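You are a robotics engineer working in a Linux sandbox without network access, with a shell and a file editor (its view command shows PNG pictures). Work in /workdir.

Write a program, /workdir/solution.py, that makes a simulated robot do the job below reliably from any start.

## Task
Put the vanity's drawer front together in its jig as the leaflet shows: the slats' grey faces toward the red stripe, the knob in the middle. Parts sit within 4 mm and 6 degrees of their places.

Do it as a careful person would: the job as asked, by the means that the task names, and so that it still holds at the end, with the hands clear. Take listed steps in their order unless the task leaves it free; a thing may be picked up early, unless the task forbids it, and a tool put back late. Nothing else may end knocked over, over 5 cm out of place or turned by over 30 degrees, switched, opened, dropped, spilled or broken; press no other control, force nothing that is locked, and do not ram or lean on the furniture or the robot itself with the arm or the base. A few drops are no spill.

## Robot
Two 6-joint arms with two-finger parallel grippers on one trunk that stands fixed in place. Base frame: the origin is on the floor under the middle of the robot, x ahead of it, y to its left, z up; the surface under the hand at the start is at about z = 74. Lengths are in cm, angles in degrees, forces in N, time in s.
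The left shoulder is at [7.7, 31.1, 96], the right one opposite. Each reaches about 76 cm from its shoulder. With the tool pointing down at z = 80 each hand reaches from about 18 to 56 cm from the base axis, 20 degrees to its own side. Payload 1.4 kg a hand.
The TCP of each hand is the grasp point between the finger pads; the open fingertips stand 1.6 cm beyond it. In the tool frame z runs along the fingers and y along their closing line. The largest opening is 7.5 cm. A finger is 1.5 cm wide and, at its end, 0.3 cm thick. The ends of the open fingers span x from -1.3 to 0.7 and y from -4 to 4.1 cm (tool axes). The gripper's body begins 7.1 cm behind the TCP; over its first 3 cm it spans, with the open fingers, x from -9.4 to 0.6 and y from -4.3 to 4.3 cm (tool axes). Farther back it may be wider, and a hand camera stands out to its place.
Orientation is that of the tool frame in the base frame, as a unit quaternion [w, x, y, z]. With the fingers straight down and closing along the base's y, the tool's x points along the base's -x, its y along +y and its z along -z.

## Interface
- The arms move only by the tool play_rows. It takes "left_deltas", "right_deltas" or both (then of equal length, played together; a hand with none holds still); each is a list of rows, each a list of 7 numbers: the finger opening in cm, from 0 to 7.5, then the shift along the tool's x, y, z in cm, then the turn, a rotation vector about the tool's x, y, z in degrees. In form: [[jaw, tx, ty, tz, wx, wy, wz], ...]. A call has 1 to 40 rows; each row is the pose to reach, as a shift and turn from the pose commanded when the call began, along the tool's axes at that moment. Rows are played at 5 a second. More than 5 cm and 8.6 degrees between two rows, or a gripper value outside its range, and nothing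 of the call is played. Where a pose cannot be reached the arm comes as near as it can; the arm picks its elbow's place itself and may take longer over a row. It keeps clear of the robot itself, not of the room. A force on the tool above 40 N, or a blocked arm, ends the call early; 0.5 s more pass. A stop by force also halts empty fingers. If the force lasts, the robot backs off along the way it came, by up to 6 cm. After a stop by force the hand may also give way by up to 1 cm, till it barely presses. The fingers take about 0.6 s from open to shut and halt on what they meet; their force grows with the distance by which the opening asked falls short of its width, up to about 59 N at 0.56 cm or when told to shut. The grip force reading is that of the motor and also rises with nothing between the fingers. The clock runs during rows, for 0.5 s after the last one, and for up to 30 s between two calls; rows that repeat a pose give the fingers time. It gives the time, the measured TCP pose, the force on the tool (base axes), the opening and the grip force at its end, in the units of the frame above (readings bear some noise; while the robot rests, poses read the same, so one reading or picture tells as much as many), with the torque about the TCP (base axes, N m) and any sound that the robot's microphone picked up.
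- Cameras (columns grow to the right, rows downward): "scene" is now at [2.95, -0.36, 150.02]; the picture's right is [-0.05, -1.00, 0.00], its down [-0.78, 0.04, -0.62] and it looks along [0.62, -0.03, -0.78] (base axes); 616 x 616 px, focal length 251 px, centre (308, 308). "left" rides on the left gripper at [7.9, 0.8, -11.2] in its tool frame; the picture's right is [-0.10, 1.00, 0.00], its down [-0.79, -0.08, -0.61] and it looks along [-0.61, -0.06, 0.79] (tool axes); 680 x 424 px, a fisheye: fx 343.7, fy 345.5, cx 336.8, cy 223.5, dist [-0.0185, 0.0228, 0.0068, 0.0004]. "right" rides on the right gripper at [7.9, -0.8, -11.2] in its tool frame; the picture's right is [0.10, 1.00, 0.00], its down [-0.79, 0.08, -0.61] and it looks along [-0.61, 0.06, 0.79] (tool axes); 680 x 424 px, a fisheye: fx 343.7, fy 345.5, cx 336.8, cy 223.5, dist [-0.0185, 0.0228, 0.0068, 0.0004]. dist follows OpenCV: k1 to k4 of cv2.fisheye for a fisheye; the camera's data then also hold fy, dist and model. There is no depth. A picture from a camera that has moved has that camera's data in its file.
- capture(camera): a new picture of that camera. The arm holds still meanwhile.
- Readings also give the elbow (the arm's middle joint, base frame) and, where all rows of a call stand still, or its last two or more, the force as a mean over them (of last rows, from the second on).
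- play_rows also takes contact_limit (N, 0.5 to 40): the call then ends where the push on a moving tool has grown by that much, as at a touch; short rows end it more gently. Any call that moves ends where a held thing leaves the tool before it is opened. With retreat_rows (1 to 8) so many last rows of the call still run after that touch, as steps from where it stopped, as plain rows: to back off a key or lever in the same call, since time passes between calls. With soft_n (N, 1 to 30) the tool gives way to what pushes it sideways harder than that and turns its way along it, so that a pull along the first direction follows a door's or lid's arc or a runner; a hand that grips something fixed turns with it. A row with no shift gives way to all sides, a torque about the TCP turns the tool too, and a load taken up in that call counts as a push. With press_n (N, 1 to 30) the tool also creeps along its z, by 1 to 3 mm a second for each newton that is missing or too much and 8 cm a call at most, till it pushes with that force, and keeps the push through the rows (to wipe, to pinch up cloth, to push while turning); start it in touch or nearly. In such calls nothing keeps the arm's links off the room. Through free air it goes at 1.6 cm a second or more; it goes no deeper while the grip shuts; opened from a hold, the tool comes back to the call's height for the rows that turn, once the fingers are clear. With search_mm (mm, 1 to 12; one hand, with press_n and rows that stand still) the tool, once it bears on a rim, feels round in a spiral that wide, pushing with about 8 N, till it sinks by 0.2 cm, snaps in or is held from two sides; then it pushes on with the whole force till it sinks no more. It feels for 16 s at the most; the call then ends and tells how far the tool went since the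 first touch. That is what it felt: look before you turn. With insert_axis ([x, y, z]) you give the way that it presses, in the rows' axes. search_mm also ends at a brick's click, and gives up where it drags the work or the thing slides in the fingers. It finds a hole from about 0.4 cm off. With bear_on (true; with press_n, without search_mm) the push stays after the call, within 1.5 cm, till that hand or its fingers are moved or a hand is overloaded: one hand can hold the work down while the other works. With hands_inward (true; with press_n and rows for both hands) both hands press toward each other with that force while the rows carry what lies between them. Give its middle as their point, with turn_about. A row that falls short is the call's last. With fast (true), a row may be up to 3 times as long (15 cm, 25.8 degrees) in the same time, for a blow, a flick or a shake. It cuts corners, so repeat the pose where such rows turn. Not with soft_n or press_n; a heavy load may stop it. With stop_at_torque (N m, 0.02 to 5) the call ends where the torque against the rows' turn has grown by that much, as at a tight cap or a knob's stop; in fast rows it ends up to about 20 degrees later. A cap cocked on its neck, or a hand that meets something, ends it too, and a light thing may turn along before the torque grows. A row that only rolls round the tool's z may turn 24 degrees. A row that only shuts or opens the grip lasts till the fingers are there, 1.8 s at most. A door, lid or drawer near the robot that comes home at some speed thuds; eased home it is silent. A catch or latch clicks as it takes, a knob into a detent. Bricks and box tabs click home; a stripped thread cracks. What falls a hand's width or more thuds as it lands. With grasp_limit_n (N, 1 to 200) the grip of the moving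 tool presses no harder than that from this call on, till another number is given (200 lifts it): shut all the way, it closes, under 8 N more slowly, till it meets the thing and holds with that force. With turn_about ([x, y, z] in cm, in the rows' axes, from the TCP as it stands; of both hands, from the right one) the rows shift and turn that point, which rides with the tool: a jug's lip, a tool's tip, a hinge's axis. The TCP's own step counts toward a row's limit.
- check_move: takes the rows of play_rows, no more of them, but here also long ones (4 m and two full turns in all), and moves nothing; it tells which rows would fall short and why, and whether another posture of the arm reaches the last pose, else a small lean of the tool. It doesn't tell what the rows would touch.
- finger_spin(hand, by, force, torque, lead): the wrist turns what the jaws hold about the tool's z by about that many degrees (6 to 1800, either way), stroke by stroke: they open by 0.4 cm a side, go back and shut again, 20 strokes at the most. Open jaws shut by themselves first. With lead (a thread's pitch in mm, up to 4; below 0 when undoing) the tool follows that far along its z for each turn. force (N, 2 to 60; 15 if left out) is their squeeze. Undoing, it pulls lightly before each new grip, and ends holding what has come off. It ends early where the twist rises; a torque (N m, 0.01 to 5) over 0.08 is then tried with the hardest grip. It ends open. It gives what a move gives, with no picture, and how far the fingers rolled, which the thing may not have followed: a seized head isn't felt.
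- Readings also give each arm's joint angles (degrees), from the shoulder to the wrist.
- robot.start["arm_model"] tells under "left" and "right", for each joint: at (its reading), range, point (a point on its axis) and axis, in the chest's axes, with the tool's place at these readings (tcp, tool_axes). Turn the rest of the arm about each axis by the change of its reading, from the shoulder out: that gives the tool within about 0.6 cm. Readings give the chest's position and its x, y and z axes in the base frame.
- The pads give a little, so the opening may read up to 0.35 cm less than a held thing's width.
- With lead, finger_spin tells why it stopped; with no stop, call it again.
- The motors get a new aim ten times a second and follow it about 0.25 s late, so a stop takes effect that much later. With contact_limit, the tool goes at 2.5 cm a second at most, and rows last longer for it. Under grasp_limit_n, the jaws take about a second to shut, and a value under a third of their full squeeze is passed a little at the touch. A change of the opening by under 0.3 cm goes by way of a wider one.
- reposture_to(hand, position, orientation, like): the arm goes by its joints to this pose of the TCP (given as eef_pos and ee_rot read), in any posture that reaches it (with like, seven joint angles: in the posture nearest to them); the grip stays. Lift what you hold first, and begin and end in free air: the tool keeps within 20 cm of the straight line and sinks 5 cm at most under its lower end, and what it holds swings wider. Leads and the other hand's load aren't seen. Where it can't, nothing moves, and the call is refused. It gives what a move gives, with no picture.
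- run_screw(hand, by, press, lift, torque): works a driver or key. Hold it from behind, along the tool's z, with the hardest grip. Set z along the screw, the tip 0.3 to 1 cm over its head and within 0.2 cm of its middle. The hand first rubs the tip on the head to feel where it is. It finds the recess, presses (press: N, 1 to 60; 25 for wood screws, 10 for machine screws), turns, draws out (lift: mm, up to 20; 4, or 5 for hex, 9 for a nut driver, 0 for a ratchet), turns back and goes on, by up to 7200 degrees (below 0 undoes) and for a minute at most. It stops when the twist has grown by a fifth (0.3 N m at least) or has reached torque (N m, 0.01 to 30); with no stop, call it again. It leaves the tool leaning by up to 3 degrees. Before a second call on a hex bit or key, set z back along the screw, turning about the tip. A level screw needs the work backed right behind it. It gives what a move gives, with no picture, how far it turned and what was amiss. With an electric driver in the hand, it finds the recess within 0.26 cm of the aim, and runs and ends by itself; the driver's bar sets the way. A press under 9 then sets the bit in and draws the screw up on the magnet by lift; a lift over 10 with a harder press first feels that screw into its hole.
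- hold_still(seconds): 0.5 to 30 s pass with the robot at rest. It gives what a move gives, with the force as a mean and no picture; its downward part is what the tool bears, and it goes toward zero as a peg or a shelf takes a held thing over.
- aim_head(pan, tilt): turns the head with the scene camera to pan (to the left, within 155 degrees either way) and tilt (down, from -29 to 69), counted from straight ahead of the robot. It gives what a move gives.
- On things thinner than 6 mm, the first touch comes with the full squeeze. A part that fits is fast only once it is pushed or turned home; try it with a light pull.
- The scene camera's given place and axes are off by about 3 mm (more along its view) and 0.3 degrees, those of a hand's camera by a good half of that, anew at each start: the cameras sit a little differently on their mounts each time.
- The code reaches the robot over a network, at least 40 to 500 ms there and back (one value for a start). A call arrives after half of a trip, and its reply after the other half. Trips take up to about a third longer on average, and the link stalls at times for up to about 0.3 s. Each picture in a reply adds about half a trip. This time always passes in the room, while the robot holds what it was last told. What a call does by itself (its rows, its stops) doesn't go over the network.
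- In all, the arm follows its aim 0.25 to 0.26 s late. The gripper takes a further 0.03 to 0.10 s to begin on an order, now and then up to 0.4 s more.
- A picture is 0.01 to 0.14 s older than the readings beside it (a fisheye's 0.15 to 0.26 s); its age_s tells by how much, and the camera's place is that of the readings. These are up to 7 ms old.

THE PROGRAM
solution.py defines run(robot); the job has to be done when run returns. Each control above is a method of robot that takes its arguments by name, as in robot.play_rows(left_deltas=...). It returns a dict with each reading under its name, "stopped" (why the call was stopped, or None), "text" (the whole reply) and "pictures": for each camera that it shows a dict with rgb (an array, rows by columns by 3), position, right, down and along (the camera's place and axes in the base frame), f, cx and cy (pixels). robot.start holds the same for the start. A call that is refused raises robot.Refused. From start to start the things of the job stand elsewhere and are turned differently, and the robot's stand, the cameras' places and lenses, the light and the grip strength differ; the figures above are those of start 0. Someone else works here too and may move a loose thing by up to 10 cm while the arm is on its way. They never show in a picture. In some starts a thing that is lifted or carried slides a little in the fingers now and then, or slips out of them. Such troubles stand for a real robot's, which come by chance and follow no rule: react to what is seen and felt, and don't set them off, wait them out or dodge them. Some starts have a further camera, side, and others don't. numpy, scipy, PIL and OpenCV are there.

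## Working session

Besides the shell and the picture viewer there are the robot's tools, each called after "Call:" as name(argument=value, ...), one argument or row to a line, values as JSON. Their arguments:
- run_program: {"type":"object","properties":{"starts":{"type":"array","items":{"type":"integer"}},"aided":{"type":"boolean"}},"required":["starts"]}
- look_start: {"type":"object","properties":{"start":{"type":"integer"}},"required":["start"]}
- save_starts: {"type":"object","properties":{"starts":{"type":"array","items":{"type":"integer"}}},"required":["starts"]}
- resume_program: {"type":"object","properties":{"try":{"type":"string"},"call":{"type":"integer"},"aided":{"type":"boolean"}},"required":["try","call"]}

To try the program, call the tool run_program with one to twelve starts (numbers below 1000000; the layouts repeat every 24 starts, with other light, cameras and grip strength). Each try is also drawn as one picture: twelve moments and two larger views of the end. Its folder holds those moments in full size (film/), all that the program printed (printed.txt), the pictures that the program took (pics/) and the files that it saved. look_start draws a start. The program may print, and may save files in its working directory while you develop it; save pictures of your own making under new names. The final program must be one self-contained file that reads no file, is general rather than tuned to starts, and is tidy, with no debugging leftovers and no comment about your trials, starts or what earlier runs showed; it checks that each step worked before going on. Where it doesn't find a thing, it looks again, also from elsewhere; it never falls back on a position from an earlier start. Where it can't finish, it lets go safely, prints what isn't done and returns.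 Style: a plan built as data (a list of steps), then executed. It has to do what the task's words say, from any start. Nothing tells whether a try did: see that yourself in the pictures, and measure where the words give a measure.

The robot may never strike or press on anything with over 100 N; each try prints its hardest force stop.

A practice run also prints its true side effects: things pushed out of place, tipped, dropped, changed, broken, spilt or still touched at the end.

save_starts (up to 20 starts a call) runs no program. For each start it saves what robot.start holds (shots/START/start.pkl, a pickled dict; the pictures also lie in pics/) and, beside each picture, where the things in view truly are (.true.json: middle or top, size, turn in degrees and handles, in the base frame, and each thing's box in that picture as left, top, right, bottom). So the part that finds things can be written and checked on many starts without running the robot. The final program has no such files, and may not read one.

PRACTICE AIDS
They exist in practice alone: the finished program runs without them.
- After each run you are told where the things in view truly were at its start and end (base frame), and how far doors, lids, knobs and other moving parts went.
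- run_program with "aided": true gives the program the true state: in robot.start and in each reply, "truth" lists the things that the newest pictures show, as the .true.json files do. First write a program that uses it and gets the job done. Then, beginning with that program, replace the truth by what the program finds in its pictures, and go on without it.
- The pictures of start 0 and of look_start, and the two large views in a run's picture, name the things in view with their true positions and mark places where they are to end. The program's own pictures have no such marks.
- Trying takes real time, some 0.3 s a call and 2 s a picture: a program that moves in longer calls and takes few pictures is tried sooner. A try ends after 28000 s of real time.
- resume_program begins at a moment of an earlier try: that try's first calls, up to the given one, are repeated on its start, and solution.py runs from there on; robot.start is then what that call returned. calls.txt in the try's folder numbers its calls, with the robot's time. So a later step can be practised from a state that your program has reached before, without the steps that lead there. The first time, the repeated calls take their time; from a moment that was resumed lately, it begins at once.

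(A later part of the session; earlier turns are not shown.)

```bash
cd /workdir; cat dev/p3_find.py dev/p4_arm.py
```

```text
# ---------------------------------------------------------------- finding things


def marks(*rows):
    """Points that show a material, or with a weight below 0 don't: each row is (material, weight, xs, ys, zs)."""
    groups = [(box(xs, ys, zs), paint, weight) for paint, weight, xs, ys, zs in rows]
    return (np.vstack([g[0] for g in groups]), np.concatenate([[g[1]] * len(g[0]) for g in groups]),
            np.concatenate([[g[2] / len(g[0])] * len(g[0]) for g in groups]) / sum(abs(g[2]) for g in groups))


ALONG = np.linspace(-1, 1, 9)
MARKS = {
    "jig": marks((RED, 3, [-3.35], 10 * ALONG, [1.45]), (GREY, 1, [-1], 11 * ALONG, [4.8]),
                 (WOOD, 1, [-2], 10 * ALONG, [3.2]), (TABLE, 1, [-6], 11 * ALONG, [0])),
    "strip": marks((WOOD, 3, [-2.9], 11.7 * ALONG, [1.2]), (WOOD, 3, [-1.3], 11.7 * ALONG, [2.6]),
                   (TABLE, 2, [-5], 11 * ALONG, [0]), (TABLE, 1, [-2.5], [-14.2, 14.2], [0.6])),
    "top rail": marks((GREY, 3, [0.2], 11 * ALONG, [2.25]), (GREY, 3, [-1], 11 * ALONG, [0]),
                      (TABLE, 2, [-2.4], 11 * ALONG, [-2.25]), (TABLE, 2, [2.4], 11 * ALONG, [2.25]),
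                      (TABLE, 1, [0], [-14, 14], [1])),
    "slat": marks((GREY, 3, [-0.4], [-1.2, 0, 1.2], [1.6, 3, 4.3]), (GREY, 1, [-0.4], [-1.25, 1.25], [-2, -0.5]),
                  (GREY, -2, [0], [-2.6, 2.6], [-2, 0, 2, 4])),
    "stile": marks((GREY, 3, [-1], [-1.5, 0, 1.5], [-1.8, 0.5, 2.4]), (WOOD, 2, [-0.4], [-1, 0, 1], [3.7, 4.4]),
                   (GREY, -2, [0], [-3.1, 3.1], [-2, 0, 2])),
}
REST_HEIGHT = {"jig": 0, "strip": 0, "top rail": RAIL_HEIGHT / 2}
ON_TABLE = np.array([1, 1, 0, 0, 0, 4.0])


def likeness(view, template, places):
    """How well each of these poses (n x 4 x 4) puts the marks on their materials, from 0 to 1."""
    points, paints, weights = template
    pixels = view.pixels(apply_each(places, points))
    column, row = np.moveaxis(np.clip(pixels.round().astype(int), 0, view.size - 1), -1, 0)
    odds = view.odds[row, column, paints]
    odds = np.where(view.inside(pixels, 0), np.where(weights < 0, 1 - odds, odds), 0.3)
    return np.exp(np.log(0.1 + 0.9 * odds) @ np.abs(weights))


def spread_over(centre, xs, ys, headings):
    turns = np.array([pose(turn=(0, 0, h)) for h in headings])
    places = np.repeat(turns[None], len(xs) * len(ys), 0)
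    places[..., :3, 3] = box(xs, ys, [0])[:, None]
    return centre @ places.reshape(-1, 4, 4)


def search_table(view, kind, count=1, avoid=()):
    """The best places for this kind of thing anywhere on the table, with their likeness."""
    template = MARKS[kind]
    cells = box(np.arange(18, 74, 0.7), np.arange(-62, 62, 1.5), [TABLE_Z + REST_HEIGHT[kind]])
    key = (template[0][4:5], template[1][4:5], np.ones(1))
    places = np.array([pose(turn=(0, 0, h)) for h in range(-85, 90, 5)])
    seeds = np.repeat(np.eye(4)[None], len(cells), 0)
    seeds[:, :3, 3] = cells
    places = np.concatenate([seeds[likeness(view, key, seeds @ turn) > 0.3] @ turn for turn in places])
    score, found, taken = likeness(view, template, places), [], list(avoid)
    for _ in range(count):
        for other in taken:
            score[(np.abs(apply(inv(other), places[:, :3, 3])[:, :2]) < (5, 16)).all(1)] = 0
        if not score.any():
            break
        near = spread_over(places[score.argmax()], 0.7 * ALONG, 1.6 * ALONG, 4 * ALONG)
        fine = likeness(view, template, near)
        found.append((near[fine.argmax()], fine.max()))
        taken.append(found[-1][0])
    return found


def search_near(view, thing):
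    """The likeliest place for a thing on the table that may have been moved a little."""
    place = thing.world
    for xs, ys, headings in ((np.arange(-12, 12.1, 0.6), np.arange(-12, 12.1, 1.5), np.arange(-24, 25, 4)),
                             (0.6 * ALONG, 1.6 * ALONG, 3 * ALONG)):
        places = spread_over(place, xs, ys, headings)
        place = places[likeness(view, MARKS[thing.name], places).argmax()]
    return place


def search_strip(view, strip):
    """The parts that seem to stand in a strip."""
    places = spread_over(pose((0, 0, STRIP_FLOOR + HEIGHT / 2)), [0], np.arange(-11.6, 11.7, 0.1), [0])
    kinds, parts = ("slat", "stile"), []
    score = np.array([likeness(view, MARKS[kind], strip.world @ places) for kind in kinds])
    score = cv2.blur(score, (5, 1))
    while score.max() > 0.5:
        kind, index = np.unravel_index(score.argmax(), score.shape)
        part = Thing(SHAPES[kinds[kind]], places[index], strip, kinds[kind])
        if part.name == "slat" and roughness(view, part) > 0.12:
            part.name, part.shape = "knob slat", SHAPES["knob slat"]
        parts.append(part)
        score[:, max(index - 30, 0):index + 31] = 0
    return parts


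def roughness(view, slat):
    """How uneven the brightness is round the middle of a slat's face; a shiny knob makes it very uneven."""
    points = box([-0.4], np.linspace(-0.9, 0.9, 12), np.linspace(-1.6, 1.2, 16))
    level = sample(view.level[..., None], view.pixels(apply(slat.world, points))[None])[0, :, 0]
    return np.std(level - points @ np.linalg.lstsq(points, level, rcond=None)[0])


def gain_maps(view, things):
    """For every second pixel: how far the known things are, and how much each material would add to them."""
    odds = view.odds[::2, ::2]
    rows, columns = np.indices(odds.shape[:2])
    reach, paint, _, _ = view.cast(2 * np.c_[columns.ravel(), rows.ravel()], things)
    paint = paint.reshape(rows.shape)
    explained = odds[rows, columns, np.where(paint == GREY, SHADED, np.minimum(paint, BACKDROP))]
    explained = np.maximum(cv2.dilate(explained, np.ones((2, 2)))[..., None], view.earlier_odds[::2, ::2])
    return reach.reshape(rows.shape), np.log((0.1 + odds) / (0.1 + explained)) * (paint < METAL)[..., None]


def search_fallen(views, things, shape, spot, radius, apart):
    """Poses near a spot in which a shape may lie, flat or propped: the likeliest first, and so far apart."""
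    dice, maps = np.random.default_rng(0), [gain_maps(view, things) for view in views]
    points, faces = shape.skin(160)
    points, faces = points[shape.paints[faces] < METAL], faces[shape.paints[faces] < METAL]
    paints = np.where(shape.paints[faces] == SHADED, GREY, shape.paints[faces])

    def lay(spots, turns):
        """Poses from rotations and from spots: x, y and the height of the lowest point over the table."""
        places = np.tile(np.eye(4), (len(spots), 1, 1))
        places[:, :3, :3], places[:, :2, 3] = turns.as_matrix(), spots[:, :2]
        places[:, 2, 3] = TABLE_Z + spots[:, 2] - (places[:, 2, :3] @ shape.points.T).min(1)
        return places

    def merit(spots, turns):
        places, away = lay(spots, turns), np.linalg.norm(spots[:, :2] - spot[:2], axis=1) / radius
        where, normals = apply_each(places, points), shape.planes[faces, :3] @ places[:, :3, :3].transpose(0, 2, 1)
        total = -0.3 * spots[:, 2] - 8 * away ** 2 - 1e3 * (away > 1)
        for view, (reach, gain) in zip(views, maps):
            pixels, sight = view.pixels(where), view.camera.world[:3, 3] - where
            column, row = np.moveaxis(np.clip(pixels / 2 + 0.5, 0, view.size // 2 - 1).astype(int), -1, 0)
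            shown = view.inside(pixels, 0) & (np.linalg.norm(sight, axis=-1) < reach[row, column])
            total += (gain[row, column, paints] * shown * np.maximum((unit(sight) * normals).sum(-1), 0)).sum(1)
        return total

    def jolts(count, spread):
        return dice.standard_normal((count, 3)) * spread * (dice.random((count, 1)) < 0.6)

    count, kept, brood = 30000, 120, 10
    spots = np.c_[spot[:2] + dice.uniform(-radius, radius, (count, 2)), np.maximum(jolts(count, 3)[:, 0], 0)]
    turns = (Rotation.from_rotvec(dice.uniform(-np.pi, np.pi, (count, 1)) * (0, 0, 1)) * Rotation.from_rotvec(jolts(count, 0.3))
             * Rotation.create_group("O")[dice.integers(24, size=count)])
    score = np.concatenate([merit(spots[i:i + 2000], turns[i:i + 2000]) for i in range(0, count, 2000)])
    best = np.argsort(-score)[:kept]
    for spread in np.geomspace(1.2, 0.15, 30):
        parents = np.repeat(best, brood)
        stir = spread * (np.arange(len(parents)) % brood > 0)[:, None]
        spots = np.maximum(spots[parents] + jolts(len(parents), stir), (-np.inf, -np.inf, 0))
        turns = Rotation.from_rotvec(jolts(len(parents), 0.2 * stir)) * turns[parents]
        score = merit(spots, turns)
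        best = score.reshape(kept, brood).argmax(1) + brood * np.arange(kept)
    found, best = [], best[score[best] > 10]
    for place in lay(spots, turns)[best[np.argsort(-score[best])]]:
        if all(np.linalg.norm((place - other)[:3, 3]) > apart for other in found):
            found.append(place)
    return found


# ---------------------------------------------------------------- arms

FULLY_OPEN = 7.5
SIDES = {"left": 1, "right": -1}
BODY_X, BODY_Z = 14.0, 100.0  # the front and the top of the beam that carries the arms


class Trouble(Exception):
    """A step did not go as it should; the text says what was seen or felt."""


class Chain:
    """The six joints of an arm."""

    USED = [0, 1, 3, 4, 5, 6]
    MARGINS = np.array([6, 6, 24, 6, 6, 6])

    def __init__(self, model, chest):
        self.zero, (self.low, self.high) = np.array(model["at"])[self.USED], np.array(model["range"])[self.USED].T
        self.points = apply(chest, np.array(model["point"])[self.USED])
        self.axes = unit(np.array(model["axis"])[self.USED] @ chest[:3, :3].T)
        self.home = chest @ pose(model["tcp"], rotvec(np.transpose(model["tool_axes"])))

    def adjusted(self, offsets, mount, tool):
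        """This chain with offsets in its joints' readings, and with its mount and its tool moved by these twists."""
        other, shoulder = copy.copy(self), pose(self.points[0])
        moved = shoulder @ untwist(mount) @ inv(shoulder)
        other.zero, other.home = self.zero - offsets, moved @ self.home @ untwist(tool)
        other.points, other.axes = apply(moved, self.points), self.axes @ moved[:3, :3].T
        return other

    def forward(self, joints):
        """The tool's pose, and its twist in base axes for one degree of each joint."""
        carried, points, axes = np.eye(4), np.empty((6, 3)), np.empty((6, 3))
        for index, (point, axis, angle) in enumerate(zip(self.points, self.axes, joints - self.zero)):
            points[index], axes[index] = apply(carried, point), carried[:3, :3] @ axis
            turn = pose(turn=axis * angle)
            turn[:3, 3] = point - turn[:3, :3] @ point
            carried = carried @ turn
        tool = carried @ self.home
        return tool, np.c_[np.radians(np.cross(axes, tool[:3, 3] - points)), axes].T

    def estimate(self, goals):
        """Joint angles for each of these poses, or NaN: the base turns, three joints pitch, the wrist yaws and rolls."""
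        (base, shoulder, elbow, wrist, _, roller), (upright, level, _, _, yawing, rolling) = self.points, self.axes
        moves = goals @ inv(self.home)
        hub = roller + rolling * ((self.points[4] - roller) @ rolling)
        to_hub = apply_each(moves, hub[None])[:, 0] - base
        swing = angle_about(upright, hub - base, to_hub)
        unswung = Rotation.from_rotvec(np.outer(-swing, upright), degrees=True).as_matrix()
        turns = unswung @ moves[:, :3, :3]
        pitch = angle_about(level, rolling, turns @ rolling)
        pitched = Rotation.from_rotvec(np.outer(pitch, level), degrees=True).as_matrix()
        turns = pitched.transpose(0, 2, 1) @ turns
        yaw, roll = angle_about(yawing, rolling, turns @ rolling), angle_about(rolling, yawing @ turns, yawing)
        to_wrist = base + np.einsum("nij,nj->ni", unswung, to_hub) + pitched @ (wrist - hub) - shoulder
        upper, lower, spans = *np.linalg.norm([elbow - shoulder, wrist - elbow], axis=1), np.linalg.norm(to_wrist, axis=1)
        span = np.linalg.norm(wrist - shoulder)
        bend = corner(upper, lower, span) - corner(upper, lower, spans)
        lift = angle_about(level, wrist - shoulder, to_wrist) + corner(upper, span, lower) - corner(upper, spans, lower)
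        middle = (self.low + self.high) / 2
        return (self.zero + np.c_[swing, lift, bend, pitch - lift - bend, yaw, roll] - middle + 180) % 360 - 180 + middle

    def slack(self, joints):
        """How many margins these joint angles keep from their limits."""
        return np.nan_to_num(np.minimum((joints - self.low) / self.MARGINS, (self.high - joints) / 6).min(-1), nan=-9)

    def solve(self, goal, margin):
        """Joint angles that put the tool just at the goal and keep this share of the margins, or None."""
        joints = self.estimate(goal[None])[0]
        for _ in range(2):
            if self.slack(joints) < margin:
                return None
            tool, slopes = self.forward(joints)
            error = np.r_[goal[:3, 3] - tool[:3, 3], rotvec(goal[:3, :3] @ tool[:3, :3].T)]
            joints = joints + np.linalg.solve(slopes.T @ slopes + 1e-4 * np.eye(6), slopes.T @ error)
        return joints


class Arm:
    """Moves a hand to true poses. A Kalman filter learns from pictures how the arm differs from its model."""

    # Spreads of the errors: the joints' offsets, then twists of the mount, of the tool, of a remainder
    # that changes with the posture, and of the camera on the hand.
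    ERRORS = np.array([[0.6, 0.8, 0.8, 2.2, 1.5, 1.0], [0.9, 0.5, 0.4, 0.25, 0.7, 0.25], [0.2, 0.2, 0.3, 0.25, 0.4, 0.4],
                       [0.07, 0.07, 0.07, 0.16, 0.16, 0.16], [0.14, 0.14, 0.14, 0.15, 0.15, 0.15]])
    REMAINDER = slice(18, 24)
    FADING = np.array([1, -0.88, 0.76, -0.64, 0.52, -0.41, 0.31, -0.22, 0.14, -0.07, 0, 0])
    SHAKE = np.array([0.36, 0.68, -0.65, 0.68, 0.58, 0.5])

    def __init__(self, robot, side):
        self.robot, self.side, self.sign, self.reply = robot, side, SIDES[side], robot.start
        chest = pose(robot.start["chest position"], rotvec(np.transpose(robot.start["chest axes"])))
        self.model = self.chain = Chain(robot.start["arm_model"][side], chest)
        self.command, self.opening, self.sag = self.read_pose(), FULLY_OPEN, np.zeros(6)
        self.errors, self.covariance = np.zeros(self.ERRORS.size), np.diag(self.ERRORS.ravel() ** 2)
        self.lens = inv(self.command) @ camera_pose(robot.start["pictures"][side])
        self.tool, self.held, self.hold, self.calibrated = Thing(local=self.command), None, None, False
        self.camera = Thing(local=self.lens, parent=self.tool)
        self.update(robot.start)
        self.aim = self.joints

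    # ------------------------------------------------------------ knowing where the hand is

    def read(self, name):
        return self.reply[f"{self.side}_{name}"]

    def read_pose(self):
        return pose(self.read("eef_pos"), Rotation.from_quat(np.roll(self.read("ee_rot"), -1)).as_rotvec(degrees=True))

    def update(self, reply):
        self.reply = reply
        joints = self.model.solve(self.read_pose(), -2)
        self.joints = np.array(self.read("joint angles"))[Chain.USED] if joints is None else joints
        travel = np.linalg.norm(twist(inv(self.tool.local) @ self.chain.forward(self.joints)[0]) * (1, 1, 1, 0.3, 0.3, 0.3))
        kept = np.ones(self.ERRORS.size)
        kept[self.REMAINDER] = np.exp(-0.15 - travel / 15)
        self.covariance = self.covariance * np.outer(kept, kept) + np.diag((1 - kept ** 2) * self.ERRORS.ravel() ** 2)
        self.believe(self.errors * kept)

    def with_errors(self, errors):
        """The chain, and the camera's pose on the hand, if the errors are these."""
        offsets, mount, tool, remainder, camera = errors.reshape(-1, 6)
        return self.model.adjusted(offsets, mount, tool + remainder), self.lens @ untwist(camera)

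    def believe(self, errors):
        self.errors = errors
        self.chain, self.camera.local = self.with_errors(errors)
        self.tool.local = self.chain.forward(self.joints)[0]

    def slopes(self, measure):
        """How a measure, taken of the tool's pose and the camera's on it, changes with each of the errors."""
        trials = [self.with_errors(self.errors + nudge) for nudge in 0.01 * np.eye(len(self.errors) + 1, len(self.errors))]
        values = np.array([measure(chain.forward(self.joints)[0], camera) for chain, camera in trials])
        return (values[:-1] - values[-1]).T / 0.01

    def sight_slopes(self):
        here = self.chain.forward(self.joints)[0]
        return self.slopes(lambda tool, camera: twist(inv(here) @ tool @ camera @ inv(self.camera.local)))

    def doubt(self):
        """A root of the covariance of the tool's twist, as the camera would find it."""
        slopes = self.sight_slopes()
        return np.linalg.cholesky(slopes @ self.covariance @ slopes.T)

    def learn(self):
        """Takes the tool's pose, as a fit to a picture has left it, into the errors."""
        slopes = self.sight_slopes()
        prior = slopes @ self.covariance @ slopes.T
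        gain = self.covariance @ slopes.T @ np.linalg.inv(prior)
        self.covariance = self.covariance - gain @ (prior - self.tool.covariance) @ gain.T
        self.believe(self.errors + gain @ twist(inv(self.chain.forward(self.joints)[0]) @ self.tool.local))

    def centre_camera(self):
        """The held part lies midway between the fingers, which tells how the camera sits on the hand."""
        seen = (self.held.local @ self.hold.hand)[:3, 3]
        slopes = self.slopes(lambda _, camera: apply(camera, seen)[1])
        gain = self.covariance @ slopes / (slopes @ self.covariance @ slopes + 0.08 ** 2)
        self.covariance = self.covariance - np.outer(gain, slopes @ self.covariance)
        self.believe(self.errors - gain * np.clip(apply(self.camera.local, seen)[1], -0.4, 0.4))

    def hand(self):
        return Thing(hand_shape(round(max(self.read("width"), 0), 1)), parent=self.tool)

    # ------------------------------------------------------------ moving

    def aimed(self):
        return self.chain.forward(self.aim)[0]

    def play(self, path):
        """Plays rows of joint angles, cut finer where the steps are long; raises Trouble if a call is stopped."""
        rows = []
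        for before, after in zip([self.aim] + path, path):
            step = twist(inv(self.model.forward(before)[0]) @ self.model.forward(after)[0])
            count = int(max(np.linalg.norm(step[:3]) / 4.3, np.linalg.norm(step[3:]) / 7.3)) + 1
            rows += list(np.linspace(before, after, count + 1)[1:])
        for first in range(0, len(rows), 40):
            part = rows[first:first + 40]
            poses = [self.model.forward(joints + self.sag)[0] for joints in part]
            deltas = [[float(self.opening), *map(float, twist(inv(self.command) @ p))] for p in poses]
            try:
                self.update(self.robot.play_rows(**{f"{self.side}_deltas": deltas}))
            except self.robot.Refused as refusal:
                raise Trouble(f"a move of the {self.side} arm was refused: {refusal}") from None
            self.command, self.aim = poses[-1], part[-1]
            if self.reply["stopped"] or "short by" in self.reply["text"]:
                self.command, self.aim = self.read_pose(), self.joints - self.sag
                raise Trouble(f"the {self.side} arm was stopped: {self.reply['stopped'] or 'it fell short'}")

    def route(self, goals, speed):
        """Joint rows along straight lines through the goals, or by the joints where a line is out of reach."""
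        path, joints = [], self.aim
        for goal in goals:
            start, end = self.chain.forward(joints)[0], self.chain.solve(goal, 0.5)
            if end is None:
                raise Trouble(f"the {self.side} arm does not reach {goal[:3, 3].round()}")
            way = twist(inv(start) @ goal)
            count = int(max(np.linalg.norm(way[:3]) / speed, np.linalg.norm(way[3:]) / (1.6 * speed))) + 1
            shares = np.arange(1, count + 1) / count
            line = [joints]
            for share in 0.6 * shares + 0.2 * (1 - np.cos(np.pi * shares)):
                line.append(self.chain.solve(start @ untwist(way * share), 0.4))
                if line[-1] is None or np.abs(line[-1] - line[-2]).max() > 25:
                    line = list(np.linspace(joints, end, 2 * count + 1))
                    break
            path, joints = path + line[1:], line[-1]
        return path

    def slack(self, goals):
        """Above 1 where the joints keep their margins and the hand keeps off the robot's body."""
        x, _, z = np.moveaxis(apply_each(goals, hand_shape(FULLY_OPEN).points), -1, 0)
        return np.minimum(self.chain.slack(self.chain.estimate(goals)), np.maximum(x - BODY_X, z - BODY_Z).min(1))

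    def reaches(self, *goals):
        return self.slack(np.array(goals)).min() > 1

    def within_reach(self, goal, back=(-1, 0, 0)):
        """The goal, drawn back in this direction or leant forward as far as the joints need it."""
        for length, lean in sorted(itertools.product(range(16), range(0, 41, 5)), key=lambda pair: pair[0] + pair[1] / 2):
            eased = pose(goal[:3, 3] + np.multiply(back, length), (0, -lean, 0)) @ shifted(goal, -goal[:3, 3])
            if self.chain.slack(self.chain.estimate(eased[None])[0]) > 1:
                return eased
        return goal

    def go(self, *goals, speed=3.2, settle=False):
        """A move through free air. To settle, a fading shake frees the joints of their friction."""
        path = self.route(goals, speed)
        self.play(path + list(path[-1] + np.outer(self.FADING if settle else [0], self.SHAKE)))
        if settle:
            lag = np.clip(self.aim - self.joints, -1.5, 1.5)
            self.sag += lag * (0.3 if np.abs(lag).max() < 0.7 else 0.8)

    def ease(self, *goals, speed=0.3, sway=(0, 0, 0), wag=0, linger=0):
        """A slow move that may touch things. The joints tremble to stay free; the hand may sway, and wag about z."""
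        path = self.route(goals, speed)
        path += [path[-1]] * linger
        swings = np.linalg.solve(self.chain.forward(path[-1])[1], np.transpose([[*sway, 0, 0, 0], [0] * 5 + [wag]]))
        self.play([joints + 1.1 * (-1) ** (len(path) - row) * self.SHAKE + swings @ np.sin(row * np.pi / np.array([3, 4.5]))
                   for row, joints in enumerate(path)] + list(path[-1] + np.outer([0.85, -0.6, 0.4, -0.2, 0], self.SHAKE)))

    def grip(self, opening):
        self.opening = min(opening, FULLY_OPEN)
        self.play([self.aim] * 3)

    def hand_for(self, place):
        """The hand's pose that brings the held part to this place."""
        return place @ inv(self.camera.local @ self.held.local)
```

```bash
cd /workdir; cat dev/p5_holds.py dev/p6_bench.py
```

```text
# ---------------------------------------------------------------- holds

# How a part is held to be placed: the grasp point on it, the right hand's heading, the choice of pitches, the width
# between the fingers, how far off the part may sit in them when firm and after a slide (spreads of a twist in the
# part's axes), and the turns that leave the part as it was.
Grip = namedtuple("Grip", "point heading pitches width play slide turns")
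EDGE_PITCHES = (27, 30, 33, 36, 39, 24, 42, 45, 48, 52, 21)
HALF_TURNS = AS_IT_IS, END_OVER_END, _, ABOUT_FACE = [pose(turn=turn) for turn in 180 * np.eye(4, 3, -1)]
GRIPS = {
    "stile": Grip((0, 0, 2.2), 0, EDGE_PITCHES, 3.8, (0.15, 0.15, 0.15, 0.5, 1.2, 0.5), (0.6, 0.15, 1, 0.6, 6, 0.5),
                  HALF_TURNS),
    "slat": Grip((0, 0, 4.1), 0, EDGE_PITCHES, 3.2, (0.15, 0.15, 0.15, 0.5, 1.5, 0.6), (0.6, 0.15, 1, 0.6, 6, 0.6),
                 (AS_IT_IS, END_OVER_END)),
    "knob slat": Grip((-2.45, 0, 0), 0, (52, 49, 55, 46), 3.0, (0.12, 0.15, 0.12, 1, 1, 0.2), (0.4, 0.2, 0.8, 1.5, 7, 0.3),
                      (AS_IT_IS, END_OVER_END)),
    "top rail": Grip((0, 0, 1.0), 90, (24, 18, 30), 2.0, (0.1, 0.3, 0.15, 1, 0.5, 0.4), (0.1, 0.8, 1, 7, 0.5, 0.4),
                     (AS_IT_IS, ABOUT_FACE)),
}
SPARE, HANDS_APART = 2.2, 0.8
CARRY_Z = TABLE_Z + GROOVE_FLOOR + HEIGHT + 2

# A hold: the hand's pose in the part's axes, the width between the fingers, how much wider they open to come in,
# and for a proper hold, one from which the part can be placed, the turn that makes it one of the GRIPS.
Hold = namedtuple("Hold", "hand width spare turn")


def proper_holds(arm, kind, goal):
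    """The holds from which this arm can bring the part to the goal, the best first."""
    grip = GRIPS[kind]
    hands = [tool_pose(grip.point, -arm.sign * grip.heading, pitch) for pitch in grip.pitches]
    hands = [hand for hand in hands if arm.reaches(goal @ hand, shifted(goal @ hand, (0.7, -1.2 * arm.sign, 0.7)))]
    return [Hold(turn @ hand, grip.width, SPARE, turn) for turn in grip.turns for hand in hands]


def rough_holds(shape):
    """Ways to take a part off its middle with the fingertips, across its width or its thickness, the best first."""
    half, ranked = shape.corners[0].max(0), []
    thin, wide, long = np.eye(3)[np.argsort(half)]
    for (across, face), (a, b, c), lean, depth, spare in itertools.product(
            ((wide, thin), (thin, wide)), box(*[(1, -1)] * 3), (20, 10, 30, 0, -15, 45, -30, 60, 80),
            (1.8, 1.3, 1.0, 0.8, 0.65, 0.5, 0.35), (SPARE, 1.0)):
        ahead = -b * face * np.cos(np.radians(lean)) - c * long * np.sin(np.radians(lean))
        tip = c * long * min(half @ long - 1.1, 5.5) + b * face * (half @ face - depth)
        hand = pose(tip - 1.6 * ahead)
        hand[:3, :3] = np.c_[np.cross(a * across, ahead), a * across, ahead]
        camera_inward = hand[:3, 0] @ (c * long) < 0
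        merit = min(depth, 1) - abs(lean - 25) / 150 - 0.15 * camera_inward - 0.3 * (spare < SPARE) - 0.2 * (across is thin)
        ranked.append((merit, Hold(hand, 2 * half @ across, spare, None)))
    return [hold for _, hold in sorted(ranked, key=lambda pair: -pair[0])]


def drawn_back(hand, length):
    return hand @ pose((0, 0, -length))


def swept_by(hand, hold):
    """Points of the open hand as it comes in to this pose."""
    points = hand_points(round(min(hold.width + hold.spare, FULLY_OPEN), 1))
    return np.vstack([apply(drawn_back(hand, length), points) for length in (0, 2, 5)])


def leaves_room(hold, holds):
    """Whether a second hand could take one of these holds beside this one."""
    hand = Thing(hand_shape(round(hold.width, 1)), hold.hand)
    return any(hand.clearance(swept_by(other.hand, other)) > HANDS_APART for other in holds)


def meeting(giver, taker, holds):
    """The first of these holds that the taker can get on the giver's part, and a pose in the air for the part."""
    def comfort(arm, hands):
        """Above 1 where the arm can be; more with its joints far from their limits and its camera looking down."""
        lowest = apply_each(hands, hand_shape(FULLY_OPEN).points)[..., 2].min(1)
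        slack = np.minimum(arm.slack(hands), lowest - CARRY_Z + 1)
        return np.where(slack > 1, np.minimum(slack, 3) + 1 - (hands @ arm.lens)[:, 2, 2], 0)

    given, dice = inv(giver.held.world) @ giver.tool.world, np.random.default_rng(0)
    places = np.tile(np.eye(4), (40000, 1, 1))
    places[:, :3, :3] = Rotation.from_quat(dice.standard_normal((len(places), 4))).as_matrix()
    places[:, :3, 3] = dice.uniform((32, -8, CARRY_Z + 6), (50, 8, CARRY_Z + 20), (len(places), 3))
    giving = comfort(giver, places @ given)
    places, giving = places[giving > 1], giving[giving > 1]
    for hold in holds:
        if leaves_room(giver.hold._replace(hand=given), [hold]):
            both = np.min([giving] + [comfort(taker, places @ drawn_back(hold.hand, length)) for length in (0, 8)], axis=0)
            if both.max() > 1.5:
                return hold, places[both.argmax()]
    raise Trouble(f"the {giver.held.name} cannot be passed to the {taker.side} hand")


# ---------------------------------------------------------------- the bench

UP = np.array([0, 0, 1.0])
IN_SLOT = np.array([0.03, 0.4, 0.03, 0.5, 1.5, 0.5])
IN_GROOVE = np.array([0.04, 0.25, 0.15, 1.5, 1.5, 0.4])
ANYHOW = np.array([0.5, 0.5, 0.5, 5, 5, 5])
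SEEN = 0.55


class Bench:
    """What is known of the things on the table, and the ways of looking at them."""

    def __init__(self, robot):
        self.robot = robot
        self.arms = {side: Arm(robot, side) for side in SIDES}
        self.strips = {side: Thing(SHAPES["strip"], name="strip") for side in SIDES}
        self.rail = Thing(SHAPES["top rail"], name="top rail")
        self.jig, self.overview, self.loose, self.placed = None, None, [self.rail], {}

    def things(self):
        held = [arm.held for arm in self.arms.values() if arm.held]
        return [self.jig, *self.strips.values(), *self.loose, *self.placed.values(), *held]

    def other(self, arm):
        return next(each for each in self.arms.values() if each is not arm)

    def side_of(self, point):
        return "left" if point[1] > self.jig.world[1, 3] else "right"

    def in_jig(self, part):
        return inv(self.jig.world) @ part.world

    def room(self, part, hold):
        """How far the hand stays from the table and from all other things as it takes this hold."""
        points = swept_by(part.world @ hold.hand, hold)
        over_table = points[:, 2].min() - TABLE_Z
        return over_table if over_table < -0.1 else min(
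            over_table, *[thing.clearance(points) for thing in self.things() if thing is not part])

    def over_all(self, arm, *places):
        """Those of these poses that are low, raised till the hand and its part clear all that stands on the table."""
        points = arm.hand().shape.points
        if arm.held:
            points = np.vstack([points, apply(arm.camera.local @ arm.held.local, arm.held.shape.points)])
        lifts = [(place, CARRY_Z - apply(place, points)[:, 2].min()) for place in places]
        return [arm.within_reach(shifted(place, lift * UP)) for place, lift in lifts if lift > 0.5]

    def rise(self, arm, goal, settle=False):
        arm.go(*self.over_all(arm, arm.aimed(), goal), goal, settle=settle)

    def rest(self, *arms):
        for arm in arms:
            goal = tool_pose((29, 42 * arm.sign, 99), 0, 20)
            if np.linalg.norm(twist(inv(goal) @ arm.tool.world) / (7, 7, 7, 30, 30, 30)) > 1:
                self.rise(arm, goal)

    def view(self, camera):
        """A new picture of the head's camera or of a hand's."""
        picture = self.robot.capture(camera=camera)["pictures"][camera]
        return View(picture, self.arms[camera].camera if camera in self.arms else None,
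                    [arm.hand() for arm in self.arms.values()])

    def look(self, arms, anchor, free=None, views=None, wide=False):
        """Fits the hands' poses and the free things to their pictures; the fit counts if the anchor is borne out."""
        views = views or [self.view(arm.side) for arm in arms]
        free = {**{arm.tool: arm.doubt() for arm in arms}, **(free or {})}
        before = {thing: thing.local for thing in free}
        fitted = [thing for thing in self.things() if {self.jig, anchor, *free} & set(thing.lineage()[:2]) - {
            arm.camera for arm in arms}]
        wide = wide or max(np.linalg.norm(free[arm.tool][:3]) for arm in arms) > 0.5
        support = fit(views, self.things(), free, fitted, WIDE if wide else NARROW)
        if support[anchor] > SEEN:
            for arm in arms:
                arm.learn()
        else:
            for thing, local in before.items():
                thing.local = local
        return support

    def locate(self, view):
        """Notes where the head's camera shows the jig, the strips and the top rail; tells if it shows them all."""
        def find(kind, count, avoid):
            found = [Thing(SHAPES[kind], place, name=kind)
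                     for place, score in search_table(view, kind, count, avoid) if score > 0.7]
            return [thing for thing in found if fit([view], [thing], {thing: ON_TABLE}, [thing], (5, 3))[thing] > 0.5]

        self.jig = self.jig or next(iter(find("jig", 1, [])), None)
        if not self.jig:
            return False
        places = {self.strips[self.side_of(strip.world[:3, 3])]: strip.local for strip in find("strip", 2, [self.jig.world])}
        places.update((self.rail, rail.local) for rail in find("top rail", 1, [self.jig.world]))
        for thing, place in places.items():
            thing.local = place
        return len(places) == 3

    def survey(self):
        self.rest(*self.arms.values())
        for head in (None, (20, 55), (-20, 55), (0, 55)):
            if head:
                self.robot.aim_head(pan=head[0], tilt=head[1])
            self.overview = self.view("scene")
            if self.locate(self.overview):
                return
        raise Trouble("the jig, the two strips and the top rail were not all found")

    def calibrate(self, arm):
        """Looks at the jig from three sides tell how far the hand truly is from where its joints read."""
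        self.rest(self.other(arm))
        good = 0
        for x, y, z, heading, pitch in ((-7.5, 5, 22, 0, 22), (-6, -5, 17, -10, 34), (-7, 14, 17, -35, 46),
                                        (-9, 0, 24, 0, 25), (-9, 8, 20, -15, 35)):
            vantage = self.jig.world @ tool_pose((x, y * arm.sign, z), heading * arm.sign, pitch)
            self.rise(arm, arm.within_reach(vantage), settle=True)
            view, before = self.view(arm.side), arm.tool.local
            if not good:
                eye, steps = arm.camera.world, np.arange(-9, 9.1, 1.0)
                turns = np.array([eye @ pose(turn=turn) @ inv(eye) for turn in box(steps, steps, steps[::2])])
                arm.tool.local = inv(turns[likeness(view, MARKS["jig"], turns @ self.jig.world).argmax()]) @ before
            good += self.look([arm], self.jig, views=[view], wide=True)[self.jig] > SEEN
            arm.believe(arm.errors)
            if good == 3:
                arm.calibrated = True
                return
        raise Trouble(f"the {arm.side} hand's camera did not find the jig")

    def inspect(self, arm, thing, vantage):
        """Looks at a thing on the table from the front, following it if it has been moved; returns the view."""
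        self.rest(self.other(arm))
        for y in (0, -2, 2):
            before = thing.local
            front = before if before[0, 0] > 0 else before @ ABOUT_FACE
            self.rise(arm, arm.within_reach(front @ shifted(vantage, (0, y, 0)), -front[:3, 0]))
            view = self.view(arm.side)
            best_fit([view], self.things(), thing, [(before, ON_TABLE / 2, NARROW, 2), (before, ON_TABLE, WIDE, 0),
                                                    (search_near(view, thing), ON_TABLE, WIDE, 0)])
            if self.look([arm], thing, {thing: ON_TABLE / 2}, [view])[thing] < SEEN:
                thing.local = before
            elif np.linalg.norm((thing.local - before)[:3, 3]) < 4:
                return view
        raise Trouble(f"the {thing.name} was not found where it had been")

    def inspect_strip(self, arm):
        """Lists the parts in the strip on this arm's side."""
        strip = self.strips[arm.side]
        view = self.inspect(arm, strip, tool_pose((-7, 0, 19), 0, 28))
        parts = search_strip(view, strip)
        self.loose = [part for part in self.loose if part.parent is not strip] + parts
        support = self.look([arm], strip, {strip: ON_TABLE / 2, **dict.fromkeys(parts, IN_SLOT)}, [view])
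        self.loose = [part for part in self.loose if part not in parts or support[part] > 0.5]
        return [part for part in parts if part in self.loose]

    def look_down(self, arm, spot, heading):
        """A view of a spot on the table that stays true when the hand moves on."""
        front, arm.opening = pose((max(spot[0], BODY_X + 14), spot[1], TABLE_Z), (0, 0, heading)), FULLY_OPEN
        self.rest(self.other(arm))
        self.rise(arm, arm.within_reach(front @ tool_pose((-6, 0, 19), 0, 5), -front[:3, 0]), settle=True)
        view = self.view(arm.side)
        self.look([arm], self.jig, views=[view])
        view.camera, view.blinds = view.camera.fixed(), [blind.fixed() for blind in view.blinds]
        return view

    def find_fallen(self, part, fell_at):
        """Finds a fallen part: roughly by what is new to the head's camera, then from two sides with a hand's."""
        self.rest(*self.arms.values())
        head, things = self.view("scene"), self.things()
        head.earlier_odds, head.blinds = self.overview.odds, [blind.fixed() for blind in head.blinds]
        spots = [(place[:3, 3], 6) for place in search_fallen([head], things, part.shape, fell_at, 40, 8)[:3]]
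        for spot, radius in spots + [(fell_at + (5, 0, 0), 13)]:
            arm = self.arms[self.side_of(spot)]
            views = [self.look_down(arm, spot, heading) for heading in (35, -35)]
            places = search_fallen(views + [head], things, part.shape, spot, radius, 0.5)
            if places:
                best_fit(views, things + [part], part, [(place, ANYHOW, WIDE, 0) for place in places[:6]])
                flips = [(part.local @ turn, ANYHOW / 2, NARROW, 0) for turn in HALF_TURNS]
                if best_fit(views, things + [part], part, flips) > SEEN and evidence(views, things + [part], part) > 5:
                    return
        raise Trouble(f"the fallen {part.name} was not found")
```

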